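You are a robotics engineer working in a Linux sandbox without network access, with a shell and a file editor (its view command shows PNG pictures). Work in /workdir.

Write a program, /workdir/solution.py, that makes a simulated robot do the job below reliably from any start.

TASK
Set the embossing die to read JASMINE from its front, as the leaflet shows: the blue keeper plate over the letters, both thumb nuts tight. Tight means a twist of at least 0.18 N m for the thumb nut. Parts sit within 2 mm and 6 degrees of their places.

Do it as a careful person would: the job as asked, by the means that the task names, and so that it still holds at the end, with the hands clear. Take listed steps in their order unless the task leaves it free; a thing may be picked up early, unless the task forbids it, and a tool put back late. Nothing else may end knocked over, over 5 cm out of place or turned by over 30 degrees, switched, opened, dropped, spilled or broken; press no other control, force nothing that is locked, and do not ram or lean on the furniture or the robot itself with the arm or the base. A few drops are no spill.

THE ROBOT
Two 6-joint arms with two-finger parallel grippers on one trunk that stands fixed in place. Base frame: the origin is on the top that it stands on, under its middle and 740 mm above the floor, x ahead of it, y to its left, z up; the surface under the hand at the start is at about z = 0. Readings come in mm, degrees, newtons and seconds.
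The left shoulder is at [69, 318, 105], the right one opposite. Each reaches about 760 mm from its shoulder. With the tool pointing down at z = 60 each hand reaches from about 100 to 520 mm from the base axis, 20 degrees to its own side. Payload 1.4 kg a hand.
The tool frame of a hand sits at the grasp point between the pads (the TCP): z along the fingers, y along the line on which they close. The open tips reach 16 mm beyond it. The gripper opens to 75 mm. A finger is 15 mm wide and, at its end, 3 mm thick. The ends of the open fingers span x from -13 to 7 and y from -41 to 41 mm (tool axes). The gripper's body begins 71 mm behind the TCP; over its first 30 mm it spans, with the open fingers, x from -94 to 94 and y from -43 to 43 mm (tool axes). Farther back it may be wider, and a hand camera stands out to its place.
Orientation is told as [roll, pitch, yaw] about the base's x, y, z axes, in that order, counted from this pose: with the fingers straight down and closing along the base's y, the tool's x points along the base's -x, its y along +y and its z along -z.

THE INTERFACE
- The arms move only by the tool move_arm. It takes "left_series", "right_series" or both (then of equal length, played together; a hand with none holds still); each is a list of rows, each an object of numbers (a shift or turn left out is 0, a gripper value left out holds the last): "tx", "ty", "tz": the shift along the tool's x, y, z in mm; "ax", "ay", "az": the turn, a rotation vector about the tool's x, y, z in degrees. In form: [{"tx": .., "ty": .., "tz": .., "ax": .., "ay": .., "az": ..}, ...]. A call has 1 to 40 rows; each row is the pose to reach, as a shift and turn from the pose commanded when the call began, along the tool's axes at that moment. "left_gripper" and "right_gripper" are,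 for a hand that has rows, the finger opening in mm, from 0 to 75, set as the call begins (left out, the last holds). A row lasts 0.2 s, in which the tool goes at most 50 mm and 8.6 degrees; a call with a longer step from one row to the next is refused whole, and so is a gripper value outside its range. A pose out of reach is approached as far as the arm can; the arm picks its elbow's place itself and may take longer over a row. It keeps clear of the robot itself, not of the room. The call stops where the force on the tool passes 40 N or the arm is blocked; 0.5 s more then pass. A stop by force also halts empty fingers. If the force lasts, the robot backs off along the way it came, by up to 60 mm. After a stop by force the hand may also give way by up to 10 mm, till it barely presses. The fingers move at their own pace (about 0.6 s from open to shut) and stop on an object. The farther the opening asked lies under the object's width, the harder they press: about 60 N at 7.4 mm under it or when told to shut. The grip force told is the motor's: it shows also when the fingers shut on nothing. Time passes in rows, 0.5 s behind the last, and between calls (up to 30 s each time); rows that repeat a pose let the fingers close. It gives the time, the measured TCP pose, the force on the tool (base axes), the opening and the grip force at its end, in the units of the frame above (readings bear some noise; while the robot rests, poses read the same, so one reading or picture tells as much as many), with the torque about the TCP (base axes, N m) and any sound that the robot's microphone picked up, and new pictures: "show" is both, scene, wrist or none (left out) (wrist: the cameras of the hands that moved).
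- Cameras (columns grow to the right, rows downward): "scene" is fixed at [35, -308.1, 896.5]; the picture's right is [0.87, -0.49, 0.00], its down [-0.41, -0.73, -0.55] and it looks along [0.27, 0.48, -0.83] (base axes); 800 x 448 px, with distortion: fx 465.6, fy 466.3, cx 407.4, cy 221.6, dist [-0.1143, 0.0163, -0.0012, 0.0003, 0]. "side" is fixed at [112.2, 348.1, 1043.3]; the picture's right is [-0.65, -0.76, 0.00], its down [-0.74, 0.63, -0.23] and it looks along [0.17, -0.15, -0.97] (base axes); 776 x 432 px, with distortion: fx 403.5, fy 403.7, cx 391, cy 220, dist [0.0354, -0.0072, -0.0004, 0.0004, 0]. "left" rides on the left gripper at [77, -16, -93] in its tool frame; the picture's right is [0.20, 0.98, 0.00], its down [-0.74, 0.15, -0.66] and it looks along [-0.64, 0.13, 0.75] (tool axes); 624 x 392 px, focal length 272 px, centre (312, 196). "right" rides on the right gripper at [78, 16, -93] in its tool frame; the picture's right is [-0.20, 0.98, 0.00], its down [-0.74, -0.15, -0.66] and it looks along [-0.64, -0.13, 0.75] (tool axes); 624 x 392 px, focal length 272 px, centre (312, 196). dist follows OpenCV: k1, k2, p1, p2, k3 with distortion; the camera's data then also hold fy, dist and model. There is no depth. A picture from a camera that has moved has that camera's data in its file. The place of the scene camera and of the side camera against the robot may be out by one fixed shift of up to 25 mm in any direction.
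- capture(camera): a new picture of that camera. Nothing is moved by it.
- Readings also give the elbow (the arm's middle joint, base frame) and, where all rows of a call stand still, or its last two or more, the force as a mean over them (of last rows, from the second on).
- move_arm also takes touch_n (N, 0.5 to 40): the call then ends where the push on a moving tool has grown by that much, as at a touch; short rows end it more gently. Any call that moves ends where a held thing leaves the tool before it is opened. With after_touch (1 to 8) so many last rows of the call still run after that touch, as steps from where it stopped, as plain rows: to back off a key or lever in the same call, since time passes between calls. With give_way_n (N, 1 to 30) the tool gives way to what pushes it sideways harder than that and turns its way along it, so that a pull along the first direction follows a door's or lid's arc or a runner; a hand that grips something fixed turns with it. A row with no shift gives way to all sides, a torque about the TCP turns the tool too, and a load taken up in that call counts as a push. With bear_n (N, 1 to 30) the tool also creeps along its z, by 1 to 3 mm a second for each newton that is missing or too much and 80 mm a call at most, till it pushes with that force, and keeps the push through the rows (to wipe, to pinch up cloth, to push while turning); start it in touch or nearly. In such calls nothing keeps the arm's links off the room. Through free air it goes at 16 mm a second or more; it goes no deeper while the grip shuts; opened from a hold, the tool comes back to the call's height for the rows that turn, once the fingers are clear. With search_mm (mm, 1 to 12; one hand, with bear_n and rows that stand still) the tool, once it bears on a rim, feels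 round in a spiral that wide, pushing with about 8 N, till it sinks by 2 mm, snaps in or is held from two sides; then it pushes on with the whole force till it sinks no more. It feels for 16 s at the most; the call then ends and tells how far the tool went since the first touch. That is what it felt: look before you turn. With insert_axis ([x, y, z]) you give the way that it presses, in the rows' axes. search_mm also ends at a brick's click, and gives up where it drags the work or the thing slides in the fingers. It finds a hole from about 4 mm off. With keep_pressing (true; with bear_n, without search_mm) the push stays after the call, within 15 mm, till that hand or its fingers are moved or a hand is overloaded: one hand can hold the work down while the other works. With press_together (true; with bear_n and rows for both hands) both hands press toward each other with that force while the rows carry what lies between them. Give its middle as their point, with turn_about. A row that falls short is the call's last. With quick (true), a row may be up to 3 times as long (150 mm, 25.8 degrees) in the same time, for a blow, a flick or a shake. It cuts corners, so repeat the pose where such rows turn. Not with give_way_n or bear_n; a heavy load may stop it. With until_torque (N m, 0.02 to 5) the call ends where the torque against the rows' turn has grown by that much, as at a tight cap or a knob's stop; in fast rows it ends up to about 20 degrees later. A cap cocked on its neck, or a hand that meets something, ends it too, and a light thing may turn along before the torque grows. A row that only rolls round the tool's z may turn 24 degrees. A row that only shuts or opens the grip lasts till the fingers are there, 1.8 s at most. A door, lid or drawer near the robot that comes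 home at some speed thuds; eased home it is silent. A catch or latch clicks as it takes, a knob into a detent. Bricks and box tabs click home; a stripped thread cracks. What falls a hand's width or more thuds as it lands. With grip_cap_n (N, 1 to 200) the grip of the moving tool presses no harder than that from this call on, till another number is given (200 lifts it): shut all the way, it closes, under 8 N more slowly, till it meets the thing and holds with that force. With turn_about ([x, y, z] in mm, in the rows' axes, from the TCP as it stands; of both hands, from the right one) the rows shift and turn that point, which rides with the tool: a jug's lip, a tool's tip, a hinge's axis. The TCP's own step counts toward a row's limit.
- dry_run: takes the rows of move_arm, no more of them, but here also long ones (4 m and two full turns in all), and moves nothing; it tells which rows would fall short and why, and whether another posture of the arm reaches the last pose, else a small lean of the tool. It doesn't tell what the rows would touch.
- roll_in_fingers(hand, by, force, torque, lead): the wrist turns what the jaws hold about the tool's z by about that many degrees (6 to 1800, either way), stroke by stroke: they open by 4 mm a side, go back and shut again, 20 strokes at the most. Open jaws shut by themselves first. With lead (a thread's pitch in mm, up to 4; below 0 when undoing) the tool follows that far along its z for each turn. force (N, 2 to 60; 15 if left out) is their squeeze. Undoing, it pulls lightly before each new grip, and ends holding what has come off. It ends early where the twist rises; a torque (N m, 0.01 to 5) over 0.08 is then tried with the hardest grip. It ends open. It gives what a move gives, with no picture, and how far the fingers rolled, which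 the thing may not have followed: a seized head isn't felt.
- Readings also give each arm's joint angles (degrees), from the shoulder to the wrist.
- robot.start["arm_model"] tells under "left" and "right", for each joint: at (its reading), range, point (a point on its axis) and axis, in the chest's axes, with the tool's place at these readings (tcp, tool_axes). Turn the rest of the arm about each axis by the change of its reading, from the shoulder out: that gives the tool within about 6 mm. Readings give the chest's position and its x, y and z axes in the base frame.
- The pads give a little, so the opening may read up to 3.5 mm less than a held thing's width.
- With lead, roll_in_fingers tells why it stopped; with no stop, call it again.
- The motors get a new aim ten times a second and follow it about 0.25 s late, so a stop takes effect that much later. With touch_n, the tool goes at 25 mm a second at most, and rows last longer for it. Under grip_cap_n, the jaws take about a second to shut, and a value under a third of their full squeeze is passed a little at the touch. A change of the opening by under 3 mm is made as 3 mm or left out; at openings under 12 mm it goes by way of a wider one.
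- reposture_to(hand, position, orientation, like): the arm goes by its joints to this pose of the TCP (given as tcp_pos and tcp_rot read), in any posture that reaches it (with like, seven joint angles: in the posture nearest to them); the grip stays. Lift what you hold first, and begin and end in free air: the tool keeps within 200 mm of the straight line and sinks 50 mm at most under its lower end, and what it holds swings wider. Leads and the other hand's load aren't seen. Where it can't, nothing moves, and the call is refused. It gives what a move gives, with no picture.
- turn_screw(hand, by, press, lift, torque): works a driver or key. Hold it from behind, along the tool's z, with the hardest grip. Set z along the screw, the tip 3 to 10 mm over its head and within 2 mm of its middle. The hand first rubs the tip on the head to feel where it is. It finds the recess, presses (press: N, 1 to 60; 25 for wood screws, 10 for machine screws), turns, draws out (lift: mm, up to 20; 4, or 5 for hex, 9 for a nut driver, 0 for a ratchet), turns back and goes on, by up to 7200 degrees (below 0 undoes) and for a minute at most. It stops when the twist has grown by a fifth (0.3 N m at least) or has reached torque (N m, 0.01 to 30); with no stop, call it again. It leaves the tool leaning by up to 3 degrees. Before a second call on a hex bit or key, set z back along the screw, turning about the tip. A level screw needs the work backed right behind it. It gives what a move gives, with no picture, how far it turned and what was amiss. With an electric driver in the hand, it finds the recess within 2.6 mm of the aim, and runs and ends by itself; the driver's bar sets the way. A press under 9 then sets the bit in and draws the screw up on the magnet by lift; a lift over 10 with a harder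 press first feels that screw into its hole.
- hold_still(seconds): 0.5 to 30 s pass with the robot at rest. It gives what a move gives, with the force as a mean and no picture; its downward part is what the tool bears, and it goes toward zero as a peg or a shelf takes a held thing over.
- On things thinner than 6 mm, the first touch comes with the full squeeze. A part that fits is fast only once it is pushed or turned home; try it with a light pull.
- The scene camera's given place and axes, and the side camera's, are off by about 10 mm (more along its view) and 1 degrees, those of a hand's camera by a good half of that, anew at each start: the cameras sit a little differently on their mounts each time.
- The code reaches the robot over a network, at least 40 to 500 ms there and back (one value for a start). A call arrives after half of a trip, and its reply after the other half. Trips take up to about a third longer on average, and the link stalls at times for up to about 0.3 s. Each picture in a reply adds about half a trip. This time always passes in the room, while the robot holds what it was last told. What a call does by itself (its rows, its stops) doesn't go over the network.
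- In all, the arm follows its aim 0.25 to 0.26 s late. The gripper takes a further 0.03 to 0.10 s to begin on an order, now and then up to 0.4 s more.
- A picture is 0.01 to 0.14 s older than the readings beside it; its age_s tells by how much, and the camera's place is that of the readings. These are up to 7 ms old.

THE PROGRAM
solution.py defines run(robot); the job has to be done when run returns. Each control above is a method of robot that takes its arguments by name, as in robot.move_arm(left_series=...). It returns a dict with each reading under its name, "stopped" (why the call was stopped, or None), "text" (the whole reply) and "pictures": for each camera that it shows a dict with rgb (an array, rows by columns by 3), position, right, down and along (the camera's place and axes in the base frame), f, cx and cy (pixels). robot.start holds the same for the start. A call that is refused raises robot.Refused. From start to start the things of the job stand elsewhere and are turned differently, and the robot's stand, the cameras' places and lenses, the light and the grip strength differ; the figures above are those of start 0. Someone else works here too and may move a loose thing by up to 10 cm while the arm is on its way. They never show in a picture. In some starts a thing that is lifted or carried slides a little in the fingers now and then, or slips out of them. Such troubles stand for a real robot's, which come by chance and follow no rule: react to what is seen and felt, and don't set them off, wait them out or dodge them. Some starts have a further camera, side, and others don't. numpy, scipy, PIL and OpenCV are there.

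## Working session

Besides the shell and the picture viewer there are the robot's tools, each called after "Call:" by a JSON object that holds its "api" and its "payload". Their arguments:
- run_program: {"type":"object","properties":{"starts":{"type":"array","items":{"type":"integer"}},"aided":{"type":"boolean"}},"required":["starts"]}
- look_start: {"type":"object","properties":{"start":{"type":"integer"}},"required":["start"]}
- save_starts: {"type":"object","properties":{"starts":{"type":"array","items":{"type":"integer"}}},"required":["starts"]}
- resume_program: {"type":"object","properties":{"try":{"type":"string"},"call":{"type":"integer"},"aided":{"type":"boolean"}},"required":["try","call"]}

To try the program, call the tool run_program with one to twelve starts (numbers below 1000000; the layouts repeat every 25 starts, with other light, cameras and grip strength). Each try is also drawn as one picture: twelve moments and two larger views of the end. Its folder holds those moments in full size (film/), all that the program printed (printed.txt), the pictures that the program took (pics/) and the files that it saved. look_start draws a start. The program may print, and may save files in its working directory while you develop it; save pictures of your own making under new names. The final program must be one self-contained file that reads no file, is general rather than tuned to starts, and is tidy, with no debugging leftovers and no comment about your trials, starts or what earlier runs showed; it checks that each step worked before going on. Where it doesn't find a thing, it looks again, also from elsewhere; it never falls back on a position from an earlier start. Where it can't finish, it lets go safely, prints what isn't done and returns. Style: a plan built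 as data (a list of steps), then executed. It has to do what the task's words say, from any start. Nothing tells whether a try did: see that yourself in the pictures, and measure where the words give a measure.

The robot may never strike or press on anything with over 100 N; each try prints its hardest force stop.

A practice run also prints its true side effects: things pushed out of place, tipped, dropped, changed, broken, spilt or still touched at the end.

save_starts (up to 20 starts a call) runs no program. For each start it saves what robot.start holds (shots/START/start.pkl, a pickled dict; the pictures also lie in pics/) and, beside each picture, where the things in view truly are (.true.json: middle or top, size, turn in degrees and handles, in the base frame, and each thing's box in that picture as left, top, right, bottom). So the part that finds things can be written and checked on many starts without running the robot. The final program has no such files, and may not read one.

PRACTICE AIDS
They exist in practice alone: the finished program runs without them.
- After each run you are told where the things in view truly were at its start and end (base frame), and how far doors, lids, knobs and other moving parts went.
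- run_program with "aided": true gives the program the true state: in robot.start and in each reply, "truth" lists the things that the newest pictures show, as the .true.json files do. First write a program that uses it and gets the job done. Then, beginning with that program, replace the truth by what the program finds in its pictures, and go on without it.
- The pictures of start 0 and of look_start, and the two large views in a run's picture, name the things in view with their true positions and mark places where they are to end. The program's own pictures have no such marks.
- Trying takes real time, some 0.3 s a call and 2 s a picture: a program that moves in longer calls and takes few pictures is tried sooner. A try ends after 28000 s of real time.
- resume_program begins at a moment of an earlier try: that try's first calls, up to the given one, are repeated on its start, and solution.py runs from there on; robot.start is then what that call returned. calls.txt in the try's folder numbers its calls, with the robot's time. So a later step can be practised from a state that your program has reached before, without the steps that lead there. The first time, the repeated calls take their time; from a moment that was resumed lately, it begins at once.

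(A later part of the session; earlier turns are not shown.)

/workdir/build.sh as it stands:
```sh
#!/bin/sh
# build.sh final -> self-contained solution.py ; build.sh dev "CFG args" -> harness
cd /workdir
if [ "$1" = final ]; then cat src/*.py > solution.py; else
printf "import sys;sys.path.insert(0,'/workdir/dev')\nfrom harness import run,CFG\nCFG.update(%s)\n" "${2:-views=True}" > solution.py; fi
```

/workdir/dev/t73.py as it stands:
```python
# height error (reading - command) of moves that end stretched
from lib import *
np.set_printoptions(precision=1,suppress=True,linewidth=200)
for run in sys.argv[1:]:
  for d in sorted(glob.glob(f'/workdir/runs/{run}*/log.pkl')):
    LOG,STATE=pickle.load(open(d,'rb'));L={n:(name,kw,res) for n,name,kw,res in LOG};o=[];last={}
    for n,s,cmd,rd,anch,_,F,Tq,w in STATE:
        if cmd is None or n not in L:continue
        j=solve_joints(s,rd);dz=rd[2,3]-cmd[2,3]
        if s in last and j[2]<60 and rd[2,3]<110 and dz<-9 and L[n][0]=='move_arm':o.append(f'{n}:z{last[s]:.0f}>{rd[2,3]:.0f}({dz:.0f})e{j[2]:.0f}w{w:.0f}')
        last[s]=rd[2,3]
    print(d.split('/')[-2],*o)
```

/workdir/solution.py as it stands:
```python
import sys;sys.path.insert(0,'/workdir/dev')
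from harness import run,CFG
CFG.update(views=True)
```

Call:
{"api": "run_program", "payload": {"starts": [104,6,119,123], "aided": true}}

```text
start 104: the program ran to its end; ended at 1379 s after 482 calls; force stops 0; side effects: none; picture: runs/054_start104/film.png
truly, at the start (base frame, mm): letter j block middle [497.0, 380.0, 19.0], turned -159.0 degrees; letter a block middle [542.0, 397.0, 19.0], turned -159.0 degrees; letter s block middle [517.0, 327.0, 19.0], turned -159.0 degrees; letter m block middle [651.0, 379.0, 19.0], turned -159.0 degrees; letter i block middle [562.0, 345.0, 19.0], turned -159.0 degrees; letter n block middle [676.0, 448.0, 19.0], turned -159.0 degrees; letter e block middle [631.0, 431.0, 19.0], turned -159.0 degrees; keeper plate middle [291.0, -15.0, 18.0], turned -149.0 degrees; thumb nut middle [111.0, 95.0, 9.0], turned -152.0 degrees; thumb nut middle [127.0, -46.0, 9.0], turned -120.0 degrees; leaflet middle [497.0, -101.0, 133.0], turned -130.0 degrees; plate rest middle [291.0, -15.0, 7.0], turned -149.0 degrees
truly, at the end (base frame, mm): letter j block middle [389.0, 233.0, 29.0], turned -135.0 degrees; letter a block middle [375.0, 219.0, 29.0], turned -135.0 degrees; letter s block middle [360.0, 205.0, 29.0], turned -135.0 degrees; letter m block middle [347.0, 191.0, 29.0], turned -135.0 degrees; letter i block middle [332.0, 177.0, 29.0], turned -135.0 degrees; letter n block middle [318.0, 163.0, 29.0], turned -135.0 degrees; letter e block middle [304.0, 149.0, 29.0], turned -135.0 degrees; keeper plate middle [346.0, 191.0, 28.0], turned -135.0 degrees; thumb nut middle [421.0, 266.0, 41.0], turned -38.0 degrees; thumb nut middle [272.0, 116.0, 41.0], turned 67.0 degrees; letter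 o block middle [586.0, 414.0, 19.0], turned -159.0 degrees; inner lid middle [-410.0, -509.0, 8.0], turned -135.0 degrees; letter tray middle [596.0, 388.0, 7.0], turned -159.0 degrees; letter l block middle [606.0, 362.0, 19.0], turned -159.0 degrees

start 6: the program ran to its end; ended at 1527 s after 517 calls; force stops 0; side effects: none; picture: runs/054_start6/film.png
truly, at the start (base frame, mm): letter j block middle [462.0, 411.0, 19.0], turned -152.0 degrees; letter a block middle [504.0, 433.0, 19.0], turned -152.0 degrees; letter s block middle [488.0, 361.0, 19.0], turned -152.0 degrees; letter m block middle [615.0, 428.0, 19.0], turned -152.0 degrees; letter i block middle [530.0, 383.0, 19.0], turned -152.0 degrees; letter n block middle [632.0, 500.0, 19.0], turned -152.0 degrees; letter e block middle [589.0, 478.0, 19.0], turned -152.0 degrees; keeper plate middle [235.0, -5.0, 18.0], turned -156.0 degrees; thumb nut middle [167.0, 97.0, 9.0], turned -159.0 degrees; thumb nut middle [77.0, 85.0, 9.0], turned -138.0 degrees; leaflet middle [494.0, -34.0, 133.0], turned -138.0 degrees; plate rest middle [235.0, -5.0, 7.0], turned -156.0 degrees; letter o block middle [547.0, 455.0, 19.0], turned -152.0 degrees
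truly, at the end (base frame, mm): letter j block middle [353.0, 269.0, 29.0], turned -134.0 degrees; letter a block middle [339.0, 254.0, 29.0], turned -135.0 degrees; letter s block middle [326.0, 240.0, 29.0], turned -135.0 degrees; letter m block middle [311.0, 226.0, 29.0], turned -135.0 degrees; letter i block middle [297.0, 212.0, 29.0], turned -135.0 degrees; letter n block middle [283.0, 198.0, 29.0], turned -135.0 degrees; letter e block middle [269.0, 184.0, 29.0], turned -135.0 degrees; keeper plate middle [311.0, 226.0, 28.0], turned -135.0 degrees; thumb nut middle [386.0, 301.0, 41.0], turned -140.0 degrees; thumb nut middle [236.0, 151.0, 41.0], turned 165.0 degrees; letter o block middle [547.0, 455.0, 19.0], turned -152.0 degrees; letter tray middle [560.0, 431.0, 7.0], turned -152.0 degrees; letter l block middle [573.0, 406.0, 19.0], turned -152.0 degrees

start 119: the program ran to its end; ended at 1280 s after 433 calls; force stops 0; side effects: none; picture: runs/054_start119/film.png
truly, at the start (base frame, mm): letter j block middle [495.0, 373.0, 19.0], turned -154.0 degrees; letter a block middle [539.0, 394.0, 19.0], turned -154.0 degrees; letter s block middle [520.0, 322.0, 19.0], turned -154.0 degrees; letter m block middle [649.0, 385.0, 19.0], turned -154.0 degrees; letter i block middle [563.0, 343.0, 19.0], turned -154.0 degrees; letter n block middle [668.0, 456.0, 19.0], turned -154.0 degrees; letter e block middle [625.0, 435.0, 19.0], turned -154.0 degrees; keeper plate middle [202.0, -40.0, 18.0], turned -130.0 degrees; thumb nut middle [131.0, 168.0, 9.0], turned -160.0 degrees; thumb nut middle [101.0, 30.0, 9.0], turned -112.0 degrees; leaflet middle [503.0, -41.0, 133.0], turned -139.0 degrees; plate rest middle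 [202.0, -40.0, 7.0], turned -130.0 degrees
truly, at the end (base frame, mm): letter j block middle [354.0, 268.0, 29.0], turned -135.0 degrees; letter a block middle [339.0, 254.0, 29.0], turned -136.0 degrees; letter s block middle [325.0, 240.0, 29.0], turned -135.0 degrees; letter m block middle [311.0, 226.0, 29.0], turned -136.0 degrees; letter i block middle [297.0, 212.0, 29.0], turned -136.0 degrees; letter n block middle [283.0, 198.0, 29.0], turned -135.0 degrees; letter e block middle [269.0, 184.0, 29.0], turned -135.0 degrees; keeper plate middle [311.0, 227.0, 28.0], turned -135.0 degrees; thumb nut middle [236.0, 151.0, 41.0], turned -154.0 degrees; thumb nut middle [386.0, 301.0, 41.0], turned 34.0 degrees; letter o block middle [582.0, 414.0, 19.0], turned -154.0 degrees; letter tray middle [594.0, 389.0, 7.0], turned -154.0 degrees; letter l block middle [606.0, 364.0, 19.0], turned -154.0 degrees

start 123: the simulator could not run this start; take another
```

```bash
cd /workdir; python3 dev/sumry.py 054; for s in 104 6 119; do grep -h "tray \[" runs/054_start$s/out.txt | cut -c1-330; done; python3 dev/t73.py 054
```

```text
054_start104 1378s  |0 front |51 nuts |69 parts |69 E l30+ |102 N l42> l8+ |141 I l16~~-+ |174 M l35> l8+ |216 S l8+ |238 A l16+ |259 J l8+ |275 word |277 plate l0+ |298 1 l0+ [left 235 0] h7.29 h3.79 h2.35 h-0.0T h-1.4TT |389 2 l0+ [left 240 0] h8.18 h3.87 h1.87 h-0.5T h-0.2TT |478 hands
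054_start119 1280s  |0 front |43 nuts |61 parts |61 E l30+ |83 N l42> l8+ |113 I l16~+ |135 M l38> l8+ |169 S l8+ |188 A l16+ |210 J l8+ |227 word |229 plate l0~+ |251 1 l0+ [left 235 0] h6.82 h4.30 h1.88 h-0.3T h-1.2TT |342 2 l0+ [left 245 0] h8.04 h4.46 h1.68 h-0.9TT |432 hands
054_start6 1527s  |0 front??? |48 nuts |65 parts |65 E l35> l8+ |106 N l42> l8+ |143 I l16+ |159 M l35> l8+ |200 S l16+ |221 A l16+ |241 J l8+ |258 word |260 plate l0~~-~~+ |294 1 l0~~-~~-~~-~~-~+ [left 235 0] h7.89 h5.00 h2.73 h0.02T h-0.9TT |423 2 l0+ [left 240 0] h7.69 h4.01 h1.51 h-0.9T h-0.3TT |516 hands
[63|156s] tray [('J', 487, 389, -159, 0), ('A', 532, 407, -159, 0), ('S', 507, 335, -153, 0), ('M', 645, 390, -159, 0), ('I', 552, 353, -159, 0), ('N', 668, 460, -159, 0), ('E', 622, 442, -156, 0), ('T', 691, 410, -159, 0), ('O', 579, 426, -156, 0), ('L', 597, 370, -156, 0)]
[59|171s] tray [('J', 484, 394, -156, 0), ('A', 527, 416, -156, 0), ('S', 507, 344, -153, 0), ('M', 640, 405, -156, 0), ('I', 551, 364, -156, 0), ('N', 661, 478, -156, 0), ('E', 616, 458, -153, 0), ('T', 684, 426, -156, 0), ('O', 572, 437, -159, 0), ('L', 596, 385, -156, 0)]
[54|151s] tray [('J', 494, 386, -152, 0), ('A', 537, 409, -155, 0), ('S', 521, 337, -149, 0), ('M', 650, 403, -152, 0), ('I', 563, 359, -152, 0), ('N', 664, 474, -155, 0), ('E', 622, 453, -152, 0), ('T', 693, 426, -152, 0), ('O', 580, 430, -149, 0), ('L', 605, 381, -155, 0)]
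054_start104 61:z92>102(-11)e59w75 79:z43>34(-9)e38w37 88:z46>84(-16)e34w17 89:z84>101(-12)e33w17 106:z66>36(-11)e41w37 111:z37>34(-9)e44w37 112:z34>34(-9)e44w37 178:z70>35(-10)e48w37 185:z45>34(-10)e48w37 194:z79>91(-13)e36w17
054_start119 52:z92>105(-12)e58w75 69:z35>76(-12)e38w17 70:z76>89(-12)e38w17 124:z75>89(-10)e36w17 145:z74>78(-16)e42w17 200:z73>87(-9)e51w17
054_start6 82:z24>59(-9)e45w18 83:z59>77(-15)e46w18 119:z22>46(-16)e20w18 150:z63>80(-10)e40w17 175:z22>45(-17)e38w18 176:z45>74(-14)e39w18 231:z68>80(-10)e50w17
```

```bash
cd /workdir && awk 'length>120' src/*.py | head; cp -r src dev/src_v2; ./build.sh final; wc -l solution.py; python3 -m py_compile solution.py && echo ok
```

```text
2411 solution.py
ok
```

Call:
{"api": "run_program", "payload": {"starts": [106,107,108,109,110,116]}}

```text
start 106: the program ran to its end; ended at 1498 s after 570 calls; force stops 0; side effects: none; picture: runs/055_start106/film.png
truly, at the start (base frame, mm): letter j block middle [462.0, 411.0, 19.0], turned -152.0 degrees; letter a block middle [504.0, 433.0, 19.0], turned -152.0 degrees; letter s block middle [488.0, 361.0, 19.0], turned -152.0 degrees; letter m block middle [615.0, 428.0, 19.0], turned -152.0 degrees; letter i block middle [530.0, 383.0, 19.0], turned -152.0 degrees; letter n block middle [632.0, 500.0, 19.0], turned -152.0 degrees; letter e block middle [589.0, 478.0, 19.0], turned -152.0 degrees; keeper plate middle [235.0, -5.0, 18.0], turned -156.0 degrees; thumb nut middle [167.0, 97.0, 9.0], turned -159.0 degrees; thumb nut middle [77.0, 85.0, 9.0], turned -138.0 degrees; leaflet middle [494.0, -34.0, 133.0], turned -138.0 degrees; plate rest middle [235.0, -5.0, 7.0], turned -156.0 degrees; letter o block middle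 [547.0, 455.0, 19.0], turned -152.0 degrees
truly, at the end (base frame, mm): letter j block middle [353.0, 269.0, 29.0], turned -135.0 degrees; letter a block middle [339.0, 255.0, 29.0], turned -135.0 degrees; letter s block middle [325.0, 240.0, 29.0], turned -135.0 degrees; letter m block middle [311.0, 226.0, 29.0], turned -135.0 degrees; letter i block middle [297.0, 212.0, 29.0], turned -135.0 degrees; letter n block middle [283.0, 198.0, 29.0], turned -135.0 degrees; letter e block middle [269.0, 183.0, 29.0], turned -135.0 degrees; keeper plate middle [310.0, 226.0, 28.0], turned -135.0 degrees; thumb nut middle [386.0, 301.0, 41.0], turned -141.0 degrees; thumb nut middle [236.0, 151.0, 41.0], turned 165.0 degrees; letter o block middle [547.0, 455.0, 19.0], turned -152.0 degrees; letter tray middle [560.0, 431.0, 7.0], turned -152.0 degrees; letter l block middle [573.0, 406.0, 19.0], turned -152.0 degrees
done: find the die and its front
done: find the letters, the plate and the nuts
done: fetch the far parts
done: set the letter E
done: set the letter N
done: set the letter I
done: set the letter M
done: set the letter S
done: set the letter A
done: set the letter J
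done: check the word
done: lay the keeper plate
done: fasten nut 1
done: fasten nut 2
done: clear the hands

start 107: the program ran to its end; ended at 2347 s after 745 calls; force stops 0; side effects: none; picture: runs/055_start107/film.png
truly, at the start (base frame, mm): letter j block middle [347.0, 45.0, 19.0], turned 29.0 degrees; letter a block middle [305.0, 22.0, 19.0], turned 29.0 degrees; letter s block middle [320.0, 94.0, 19.0], turned 29.0 degrees; letter m block middle [194.0, 24.0, 19.0], turned 29.0 degrees; letter i block middle [278.0, 71.0, 19.0], turned 29.0 degrees; letter n block middle [178.0, -48.0, 19.0], turned 29.0 degrees; letter e block middle [221.0, -25.0, 19.0], turned 29.0 degrees; keeper plate middle [670.0, 86.0, 18.0], turned -25.0 degrees; thumb nut middle [616.0, -133.0, 9.0], turned 114.0 degrees; thumb nut middle [708.0, -97.0, 9.0], turned -178.0 degrees; leaflet middle [617.0, 300.0, 133.0], turned -5.0 degrees; letter l block middle [236.0, 48.0, 19.0], turned 29.0 degrees; letter tray middle [249.0, 23.0, 7.0], turned 29.0 degrees; letter o block middle [263.0, -2.0, 19.0], turned 29.0 degrees; plate rest middle [670.0, 86.0, 7.0], turned -25.0 degrees; letter t block middle [152.0, 1.0, 19.0], turned 29.0 degrees
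truly, at the end (base frame, mm): letter j block middle [460.0, -40.0, 29.0], turned 1.0 degrees; letter a block middle [480.0, -40.0, 29.0], turned 1.0 degrees; letter s block middle [500.0, -40.0, 29.0], turned 1.0 degrees; letter m block middle [520.0, -40.0, 29.0], turned 1.0 degrees; letter i block middle [540.0, -40.0, 29.0], turned 1.0 degrees; letter n block middle [560.0, -40.0, 29.0], turned 1.0 degrees; letter e block middle [580.0, -40.0, 29.0], turned 0.0 degrees; keeper plate middle [521.0, -40.0, 28.0], turned 0.0 degrees; thumb nut middle [626.0, -40.0, 41.0], turned 77.0 degrees; thumb nut middle [414.0, -40.0, 41.0], turned -175.0 degrees
done: find the die and its front
done: find the letters, the plate and the nuts
done: fetch the far parts
done: set the letter E
done: set the letter N
done: set the letter I
done: set the letter M
done: set the letter S
done: set the letter A
done: set the letter J
done: check the word
done: lay the keeper plate
done: fasten nut 1
trouble with 'fasten nut 2': the right arm falls short
trouble with 'fasten nut 2': the right arm falls short
done: fasten nut 2
done: clear the hands

start 108: the program ran to its end; ended at 827 s after 284 calls; force stops 0; side effects: none; picture: runs/055_start108/film.png
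truly, at the start (base frame, mm): letter j block middle [334.0, 61.0, 19.0], turned 14.0 degrees; letter a block middle [288.0, 50.0, 19.0], turned 14.0 degrees; letter s block middle [321.0, 116.0, 19.0], turned 14.0 degrees; letter m block middle [181.0, 81.0, 19.0], turned 14.0 degrees; letter i block middle [274.0, 104.0, 19.0], turned 14.0 degrees; letter n block middle [148.0, 15.0, 19.0], turned 14.0 degrees; letter e block middle [194.0, 27.0, 19.0], turned 14.0 degrees; keeper plate middle [752.0, 102.0, 18.0], turned -25.0 degrees; thumb nut middle [768.0, -14.0, 9.0], turned -86.0 degrees; thumb nut middle [732.0, -84.0, 9.0], turned -15.0 degrees; leaflet middle [552.0, 311.0, 133.0], turned -5.0 degrees; letter l block middle [227.0, 93.0, 19.0], turned 14.0 degrees; letter tray middle [234.0, 65.0, 7.0], turned 14.0 degrees; letter o block middle [241.0, 38.0, 19.0], turned 14.0 degrees; letter t block middle [134.0, 70.0, 19.0], turned 14.0 degrees; plate rest middle [752.0, 102.0, 7.0], turned -25.0 degrees
truly, at the end (base frame, mm): letter j block middle [460.0, -40.0, 29.0], turned 1.0 degrees; letter a block middle [480.0, -40.0, 29.0], turned 1.0 degrees; letter s block middle [500.0, -40.0, 29.0], turned 1.0 degrees; letter m block middle [520.0, -40.0, 29.0], turned 0.0 degrees; letter i block middle [540.0, -40.0, 29.0], turned 1.0 degrees; letter n block middle [560.0, -40.0, 29.0], turned 0.0 degrees; letter e block middle [580.0, -40.0, 29.0], turned 0.0 degrees; keeper plate middle [763.0, 110.0, 18.0], turned -36.0 degrees; thumb nut middle [490.0, -265.0, 9.0], turned -86.0 degrees; thumb nut middle [482.0, -171.0, 9.0], turned -14.0 degrees
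done: find the die and its front
done: find the letters, the plate and the nuts
done: fetch the far parts
done: set the letter J
done: set the letter A
done: set the letter S
done: set the letter M
done: set the letter I
done: set the letter N
done: set the letter E
done: check the word
trouble with 'lay the keeper plate': the plate is out of reach
trouble with 'lay the keeper plate': the plate is out of reach
trouble with 'lay the keeper plate': the plate is out of reach
trouble with 'lay the keeper plate': the plate is out of reach
trouble with 'lay the keeper plate': the plate is out of reach
trouble with 'lay the keeper plate': the plate is out of reach
done: clear the hands
NOT DONE: lay the keeper plate; fasten nut 1; fasten nut 2

start 109: the program ran to its end; ended at 1184 s after 426 calls; force stops 0; side effects: none; picture: runs/055_start109/film.png
truly, at the start (base frame, mm): letter j block middle [439.0, 361.0, 19.0], turned -66.0 degrees; letter a block middle [419.0, 405.0, 19.0], turned -66.0 degrees; letter s block middle [490.0, 384.0, 19.0], turned -66.0 degrees; letter m block middle [431.0, 515.0, 19.0], turned -66.0 degrees; letter i block middle [470.0, 428.0, 19.0], turned -66.0 degrees; letter n block middle [360.0, 536.0, 19.0], turned -66.0 degrees; letter e block middle [380.0, 492.0, 19.0], turned -66.0 degrees; keeper plate middle [459.0, -148.0, 18.0], turned -105.0 degrees; thumb nut middle [451.0, 57.0, 9.0], turned 25.0 degrees; thumb nut middle [312.0, -216.0, 9.0], turned -62.0 degrees; plate rest middle [459.0, -148.0, 7.0], turned -105.0 degrees; letter t block middle [411.0, 559.0, 19.0], turned -66.0 degrees; letter o block middle [400.0, 448.0, 19.0], turned -66.0 degrees; letter tray middle [425.0, 460.0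, 7.0], turned -66.0 degrees; letter l block middle [451.0, 472.0, 19.0], turned -66.0 degrees; leaflet middle [660.0, 63.0, 133.0], turned -97.0 degrees
truly, at the end (base frame, mm): letter j block middle [310.0, 190.0, 29.0], turned -90.0 degrees; letter a block middle [310.0, 170.0, 29.0], turned -90.0 degrees; letter s block middle [310.0, 150.0, 29.0], turned -91.0 degrees; letter m block middle [310.0, 130.0, 29.0], turned -90.0 degrees; letter i block middle [310.0, 110.0, 29.0], turned -90.0 degrees; letter n block middle [310.0, 90.0, 29.0], turned -90.0 degrees; letter e block middle [310.0, 70.0, 29.0], turned -90.0 degrees; keeper plate middle [309.0, 129.0, 28.0], turned -90.0 degrees; thumb nut middle [310.0, 236.0, 41.0], turned 8.0 degrees; thumb nut middle [310.0, 24.0, 41.0], turned -53.0 degrees; letter o block middle [400.0, 448.0, 19.0], turned -66.0 degrees; letter t block middle [411.0, 559.0, 19.0], turned -66.0 degrees; letter tray middle [425.0, 460.0, 7.0], turned -66.0 degrees; letter l block middle [451.0, 472.0, 19.0], turned -66.0 degrees; inner lid middle [270.0, -900.0, 8.0], turned -90.0 degrees
done: find the die and its front
done: find the letters, the plate and the nuts
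done: fetch the far parts
done: set the letter J
done: set the letter A
done: set the letter S
done: set the letter M
done: set the letter I
done: set the letter N
done: set the letter E
done: check the word
done: lay the keeper plate
done: fasten nut 1
done: fasten nut 2
done: clear the hands

start 110: the program ran to its end; ended at 1859 s after 514 calls; force stops 0; side effects: none; picture: runs/055_start110/film.png
truly, at the start (base frame, mm): letter j block middle [334.0, 122.0, 19.0], turned 22.0 degrees; letter a block middle [289.0, 104.0, 19.0], turned 22.0 degrees; letter s block middle [313.0, 174.0, 19.0], turned 22.0 degrees; letter m block middle [179.0, 120.0, 19.0], turned 22.0 degrees; letter i block middle [268.0, 156.0, 19.0], turned 22.0 degrees; letter n block middle [155.0, 50.0, 19.0], turned 22.0 degrees; letter e block middle [200.0, 68.0, 19.0], turned 22.0 degrees; keeper plate middle [666.0, 140.0, 18.0], turned 19.0 degrees; thumb nut middle [536.0, -69.0, 9.0], turned -127.0 degrees; thumb nut middle [695.0, -84.0, 9.0], turned 143.0 degrees; leaflet middle [489.0, 360.0, 133.0], turned -6.0 degrees; letter l block middle [224.0, 138.0, 19.0], turned 22.0 degrees; letter tray middle [234.0, 112.0, 7.0], turned 22.0 degrees; letter o block middle [245.0, 86.0, 19.0], turned 22.0 degrees; letter t block middle [135.0, 102.0, 19.0], turned 22.0 degrees; plate rest middle [666.0, 140.0, 7.0], turned 19.0 degrees
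truly, at the end (base frame, mm): letter j block middle [410.0, 10.0, 29.0], turned 1.0 degrees; letter a block middle [430.0, 10.0, 29.0], turned -1.0 degrees; letter s block middle [450.0, 10.0, 29.0], turned -1.0 degrees; letter m block middle [470.0, 10.0, 29.0], turned 0.0 degrees; letter i block middle [490.0, 10.0, 29.0], turned -1.0 degrees; letter n block middle [510.0, 10.0, 29.0], turned -1.0 degrees; letter e block middle [530.0, 10.0, 29.0], turned 0.0 degrees; keeper plate middle [471.0, 10.0, 28.0], turned 0.0 degrees; thumb nut middle [576.0, 10.0, 41.0], turned -169.0 degrees; thumb nut middle [364.0, 10.0, 41.0], turned -174.0 degrees; leaflet middle [489.0, 360.0, 133.0], turned -6.0 degrees; letter l block middle [224.0, 138.0, 19.0], turned 22.0 degrees; letter t block middle [135.0, 102.0, 19.0], turned 22.0 degrees; letter tray middle [234.0, 112.0, 7.0], turned 22.0 degrees
done: find the die and its front
done: find the letters, the plate and the nuts
done: fetch the far parts
done: set the letter J
done: set the letter A
done: set the letter S
done: set the letter M
done: set the letter I
done: set the letter N
done: set the letter E
done: check the word
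done: lay the keeper plate
done: fasten nut 1
done: fasten nut 2
done: clear the hands

start 116: the program ran to its end; ended at 1426 s after 534 calls; force stops 0; side effects: none; picture: runs/055_start116/film.png
truly, at the start (base frame, mm): letter j block middle [361.0, 297.0, 19.0], turned -145.0 degrees; letter a block middle [401.0, 324.0, 19.0], turned -145.0 degrees; letter s block middle [393.0, 251.0, 19.0], turned -145.0 degrees; letter m block middle [512.0, 332.0, 19.0], turned -145.0 degrees; letter i block middle [433.0, 278.0, 19.0], turned -145.0 degrees; letter n block middle [520.0, 406.0, 19.0], turned -145.0 degrees; letter e block middle [480.0, 378.0, 19.0], turned -145.0 degrees; keeper plate middle [16.0, -133.0, 18.0], turned -137.0 degrees; thumb nut middle [41.0, 153.0, 9.0], turned -92.0 degrees; thumb nut middle [-135.0, 9.0, 9.0], turned -51.0 degrees; letter o block middle [441.0, 351.0, 19.0], turned -145.0 degrees; letter l block middle [472.0, 305.0, 19.0], turned -145.0 degrees; letter tray middle [456.0, 328.0, 7.0], turned -145.0 degrees; letter t block middle [551.0, 360.0, 19.0], turned -145.0 degrees; leaflet middle [444.0, 7.0, 133.0], turned -137.0 degrees; plate rest middle [16.0, -133.0, 7.0], turned -137.0 degrees
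truly, at the end (base frame, mm): letter j block middle [212.0, 198.0, 29.0], turned -135.0 degrees; letter a block middle [198.0, 184.0, 29.0], turned -135.0 degrees; letter s block middle [184.0, 170.0, 29.0], turned -136.0 degrees; letter m block middle [170.0, 156.0, 29.0], turned -136.0 degrees; letter i block middle [155.0, 142.0, 29.0], turned -135.0 degrees; letter n block middle [142.0, 127.0, 29.0], turned -135.0 degrees; letter e block middle [127.0, 113.0, 29.0], turned -136.0 degrees; keeper plate middle [170.0, 155.0, 28.0], turned -135.0 degrees; thumb nut middle [245.0, 231.0, 41.0], turned -36.0 degrees; thumb nut middle [95.0, 81.0, 41.0], turned -4.0 degrees; letter o block middle [441.0, 351.0, 19.0], turned -145.0 degrees; letter tray middle [456.0, 328.0, 7.0], turned -145.0 degrees; letter l block middle [472.0, 305.0, 19.0], turned -145.0 degrees; letter t block middle [551.0, 359.0, 19.0], turned -145.0 degrees; plate rest middle [16.0, -133.0, 7.0], turned -137.0 degrees
done: find the die and its front
done: find the letters, the plate and the nuts
done: fetch the far parts
done: set the letter E
done: set the letter N
done: set the letter I
trouble with 'set the letter M': the left arm was stopped: stopped in row 13 (left hand): the held thing left the tool; the commanded pose is now the measured one
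done: set the letter M
done: set the letter S
trouble with 'set the letter A': the left arm was stopped: stopped in row 8 (left hand): the held thing left the tool; the commanded pose is now the measured one
done: set the letter A
done: set the letter J
done: check the word
trouble with 'lay the keeper plate': the left arm falls short
done: lay the keeper plate
done: fasten nut 1
done: fasten nut 2
done: clear the hands
```

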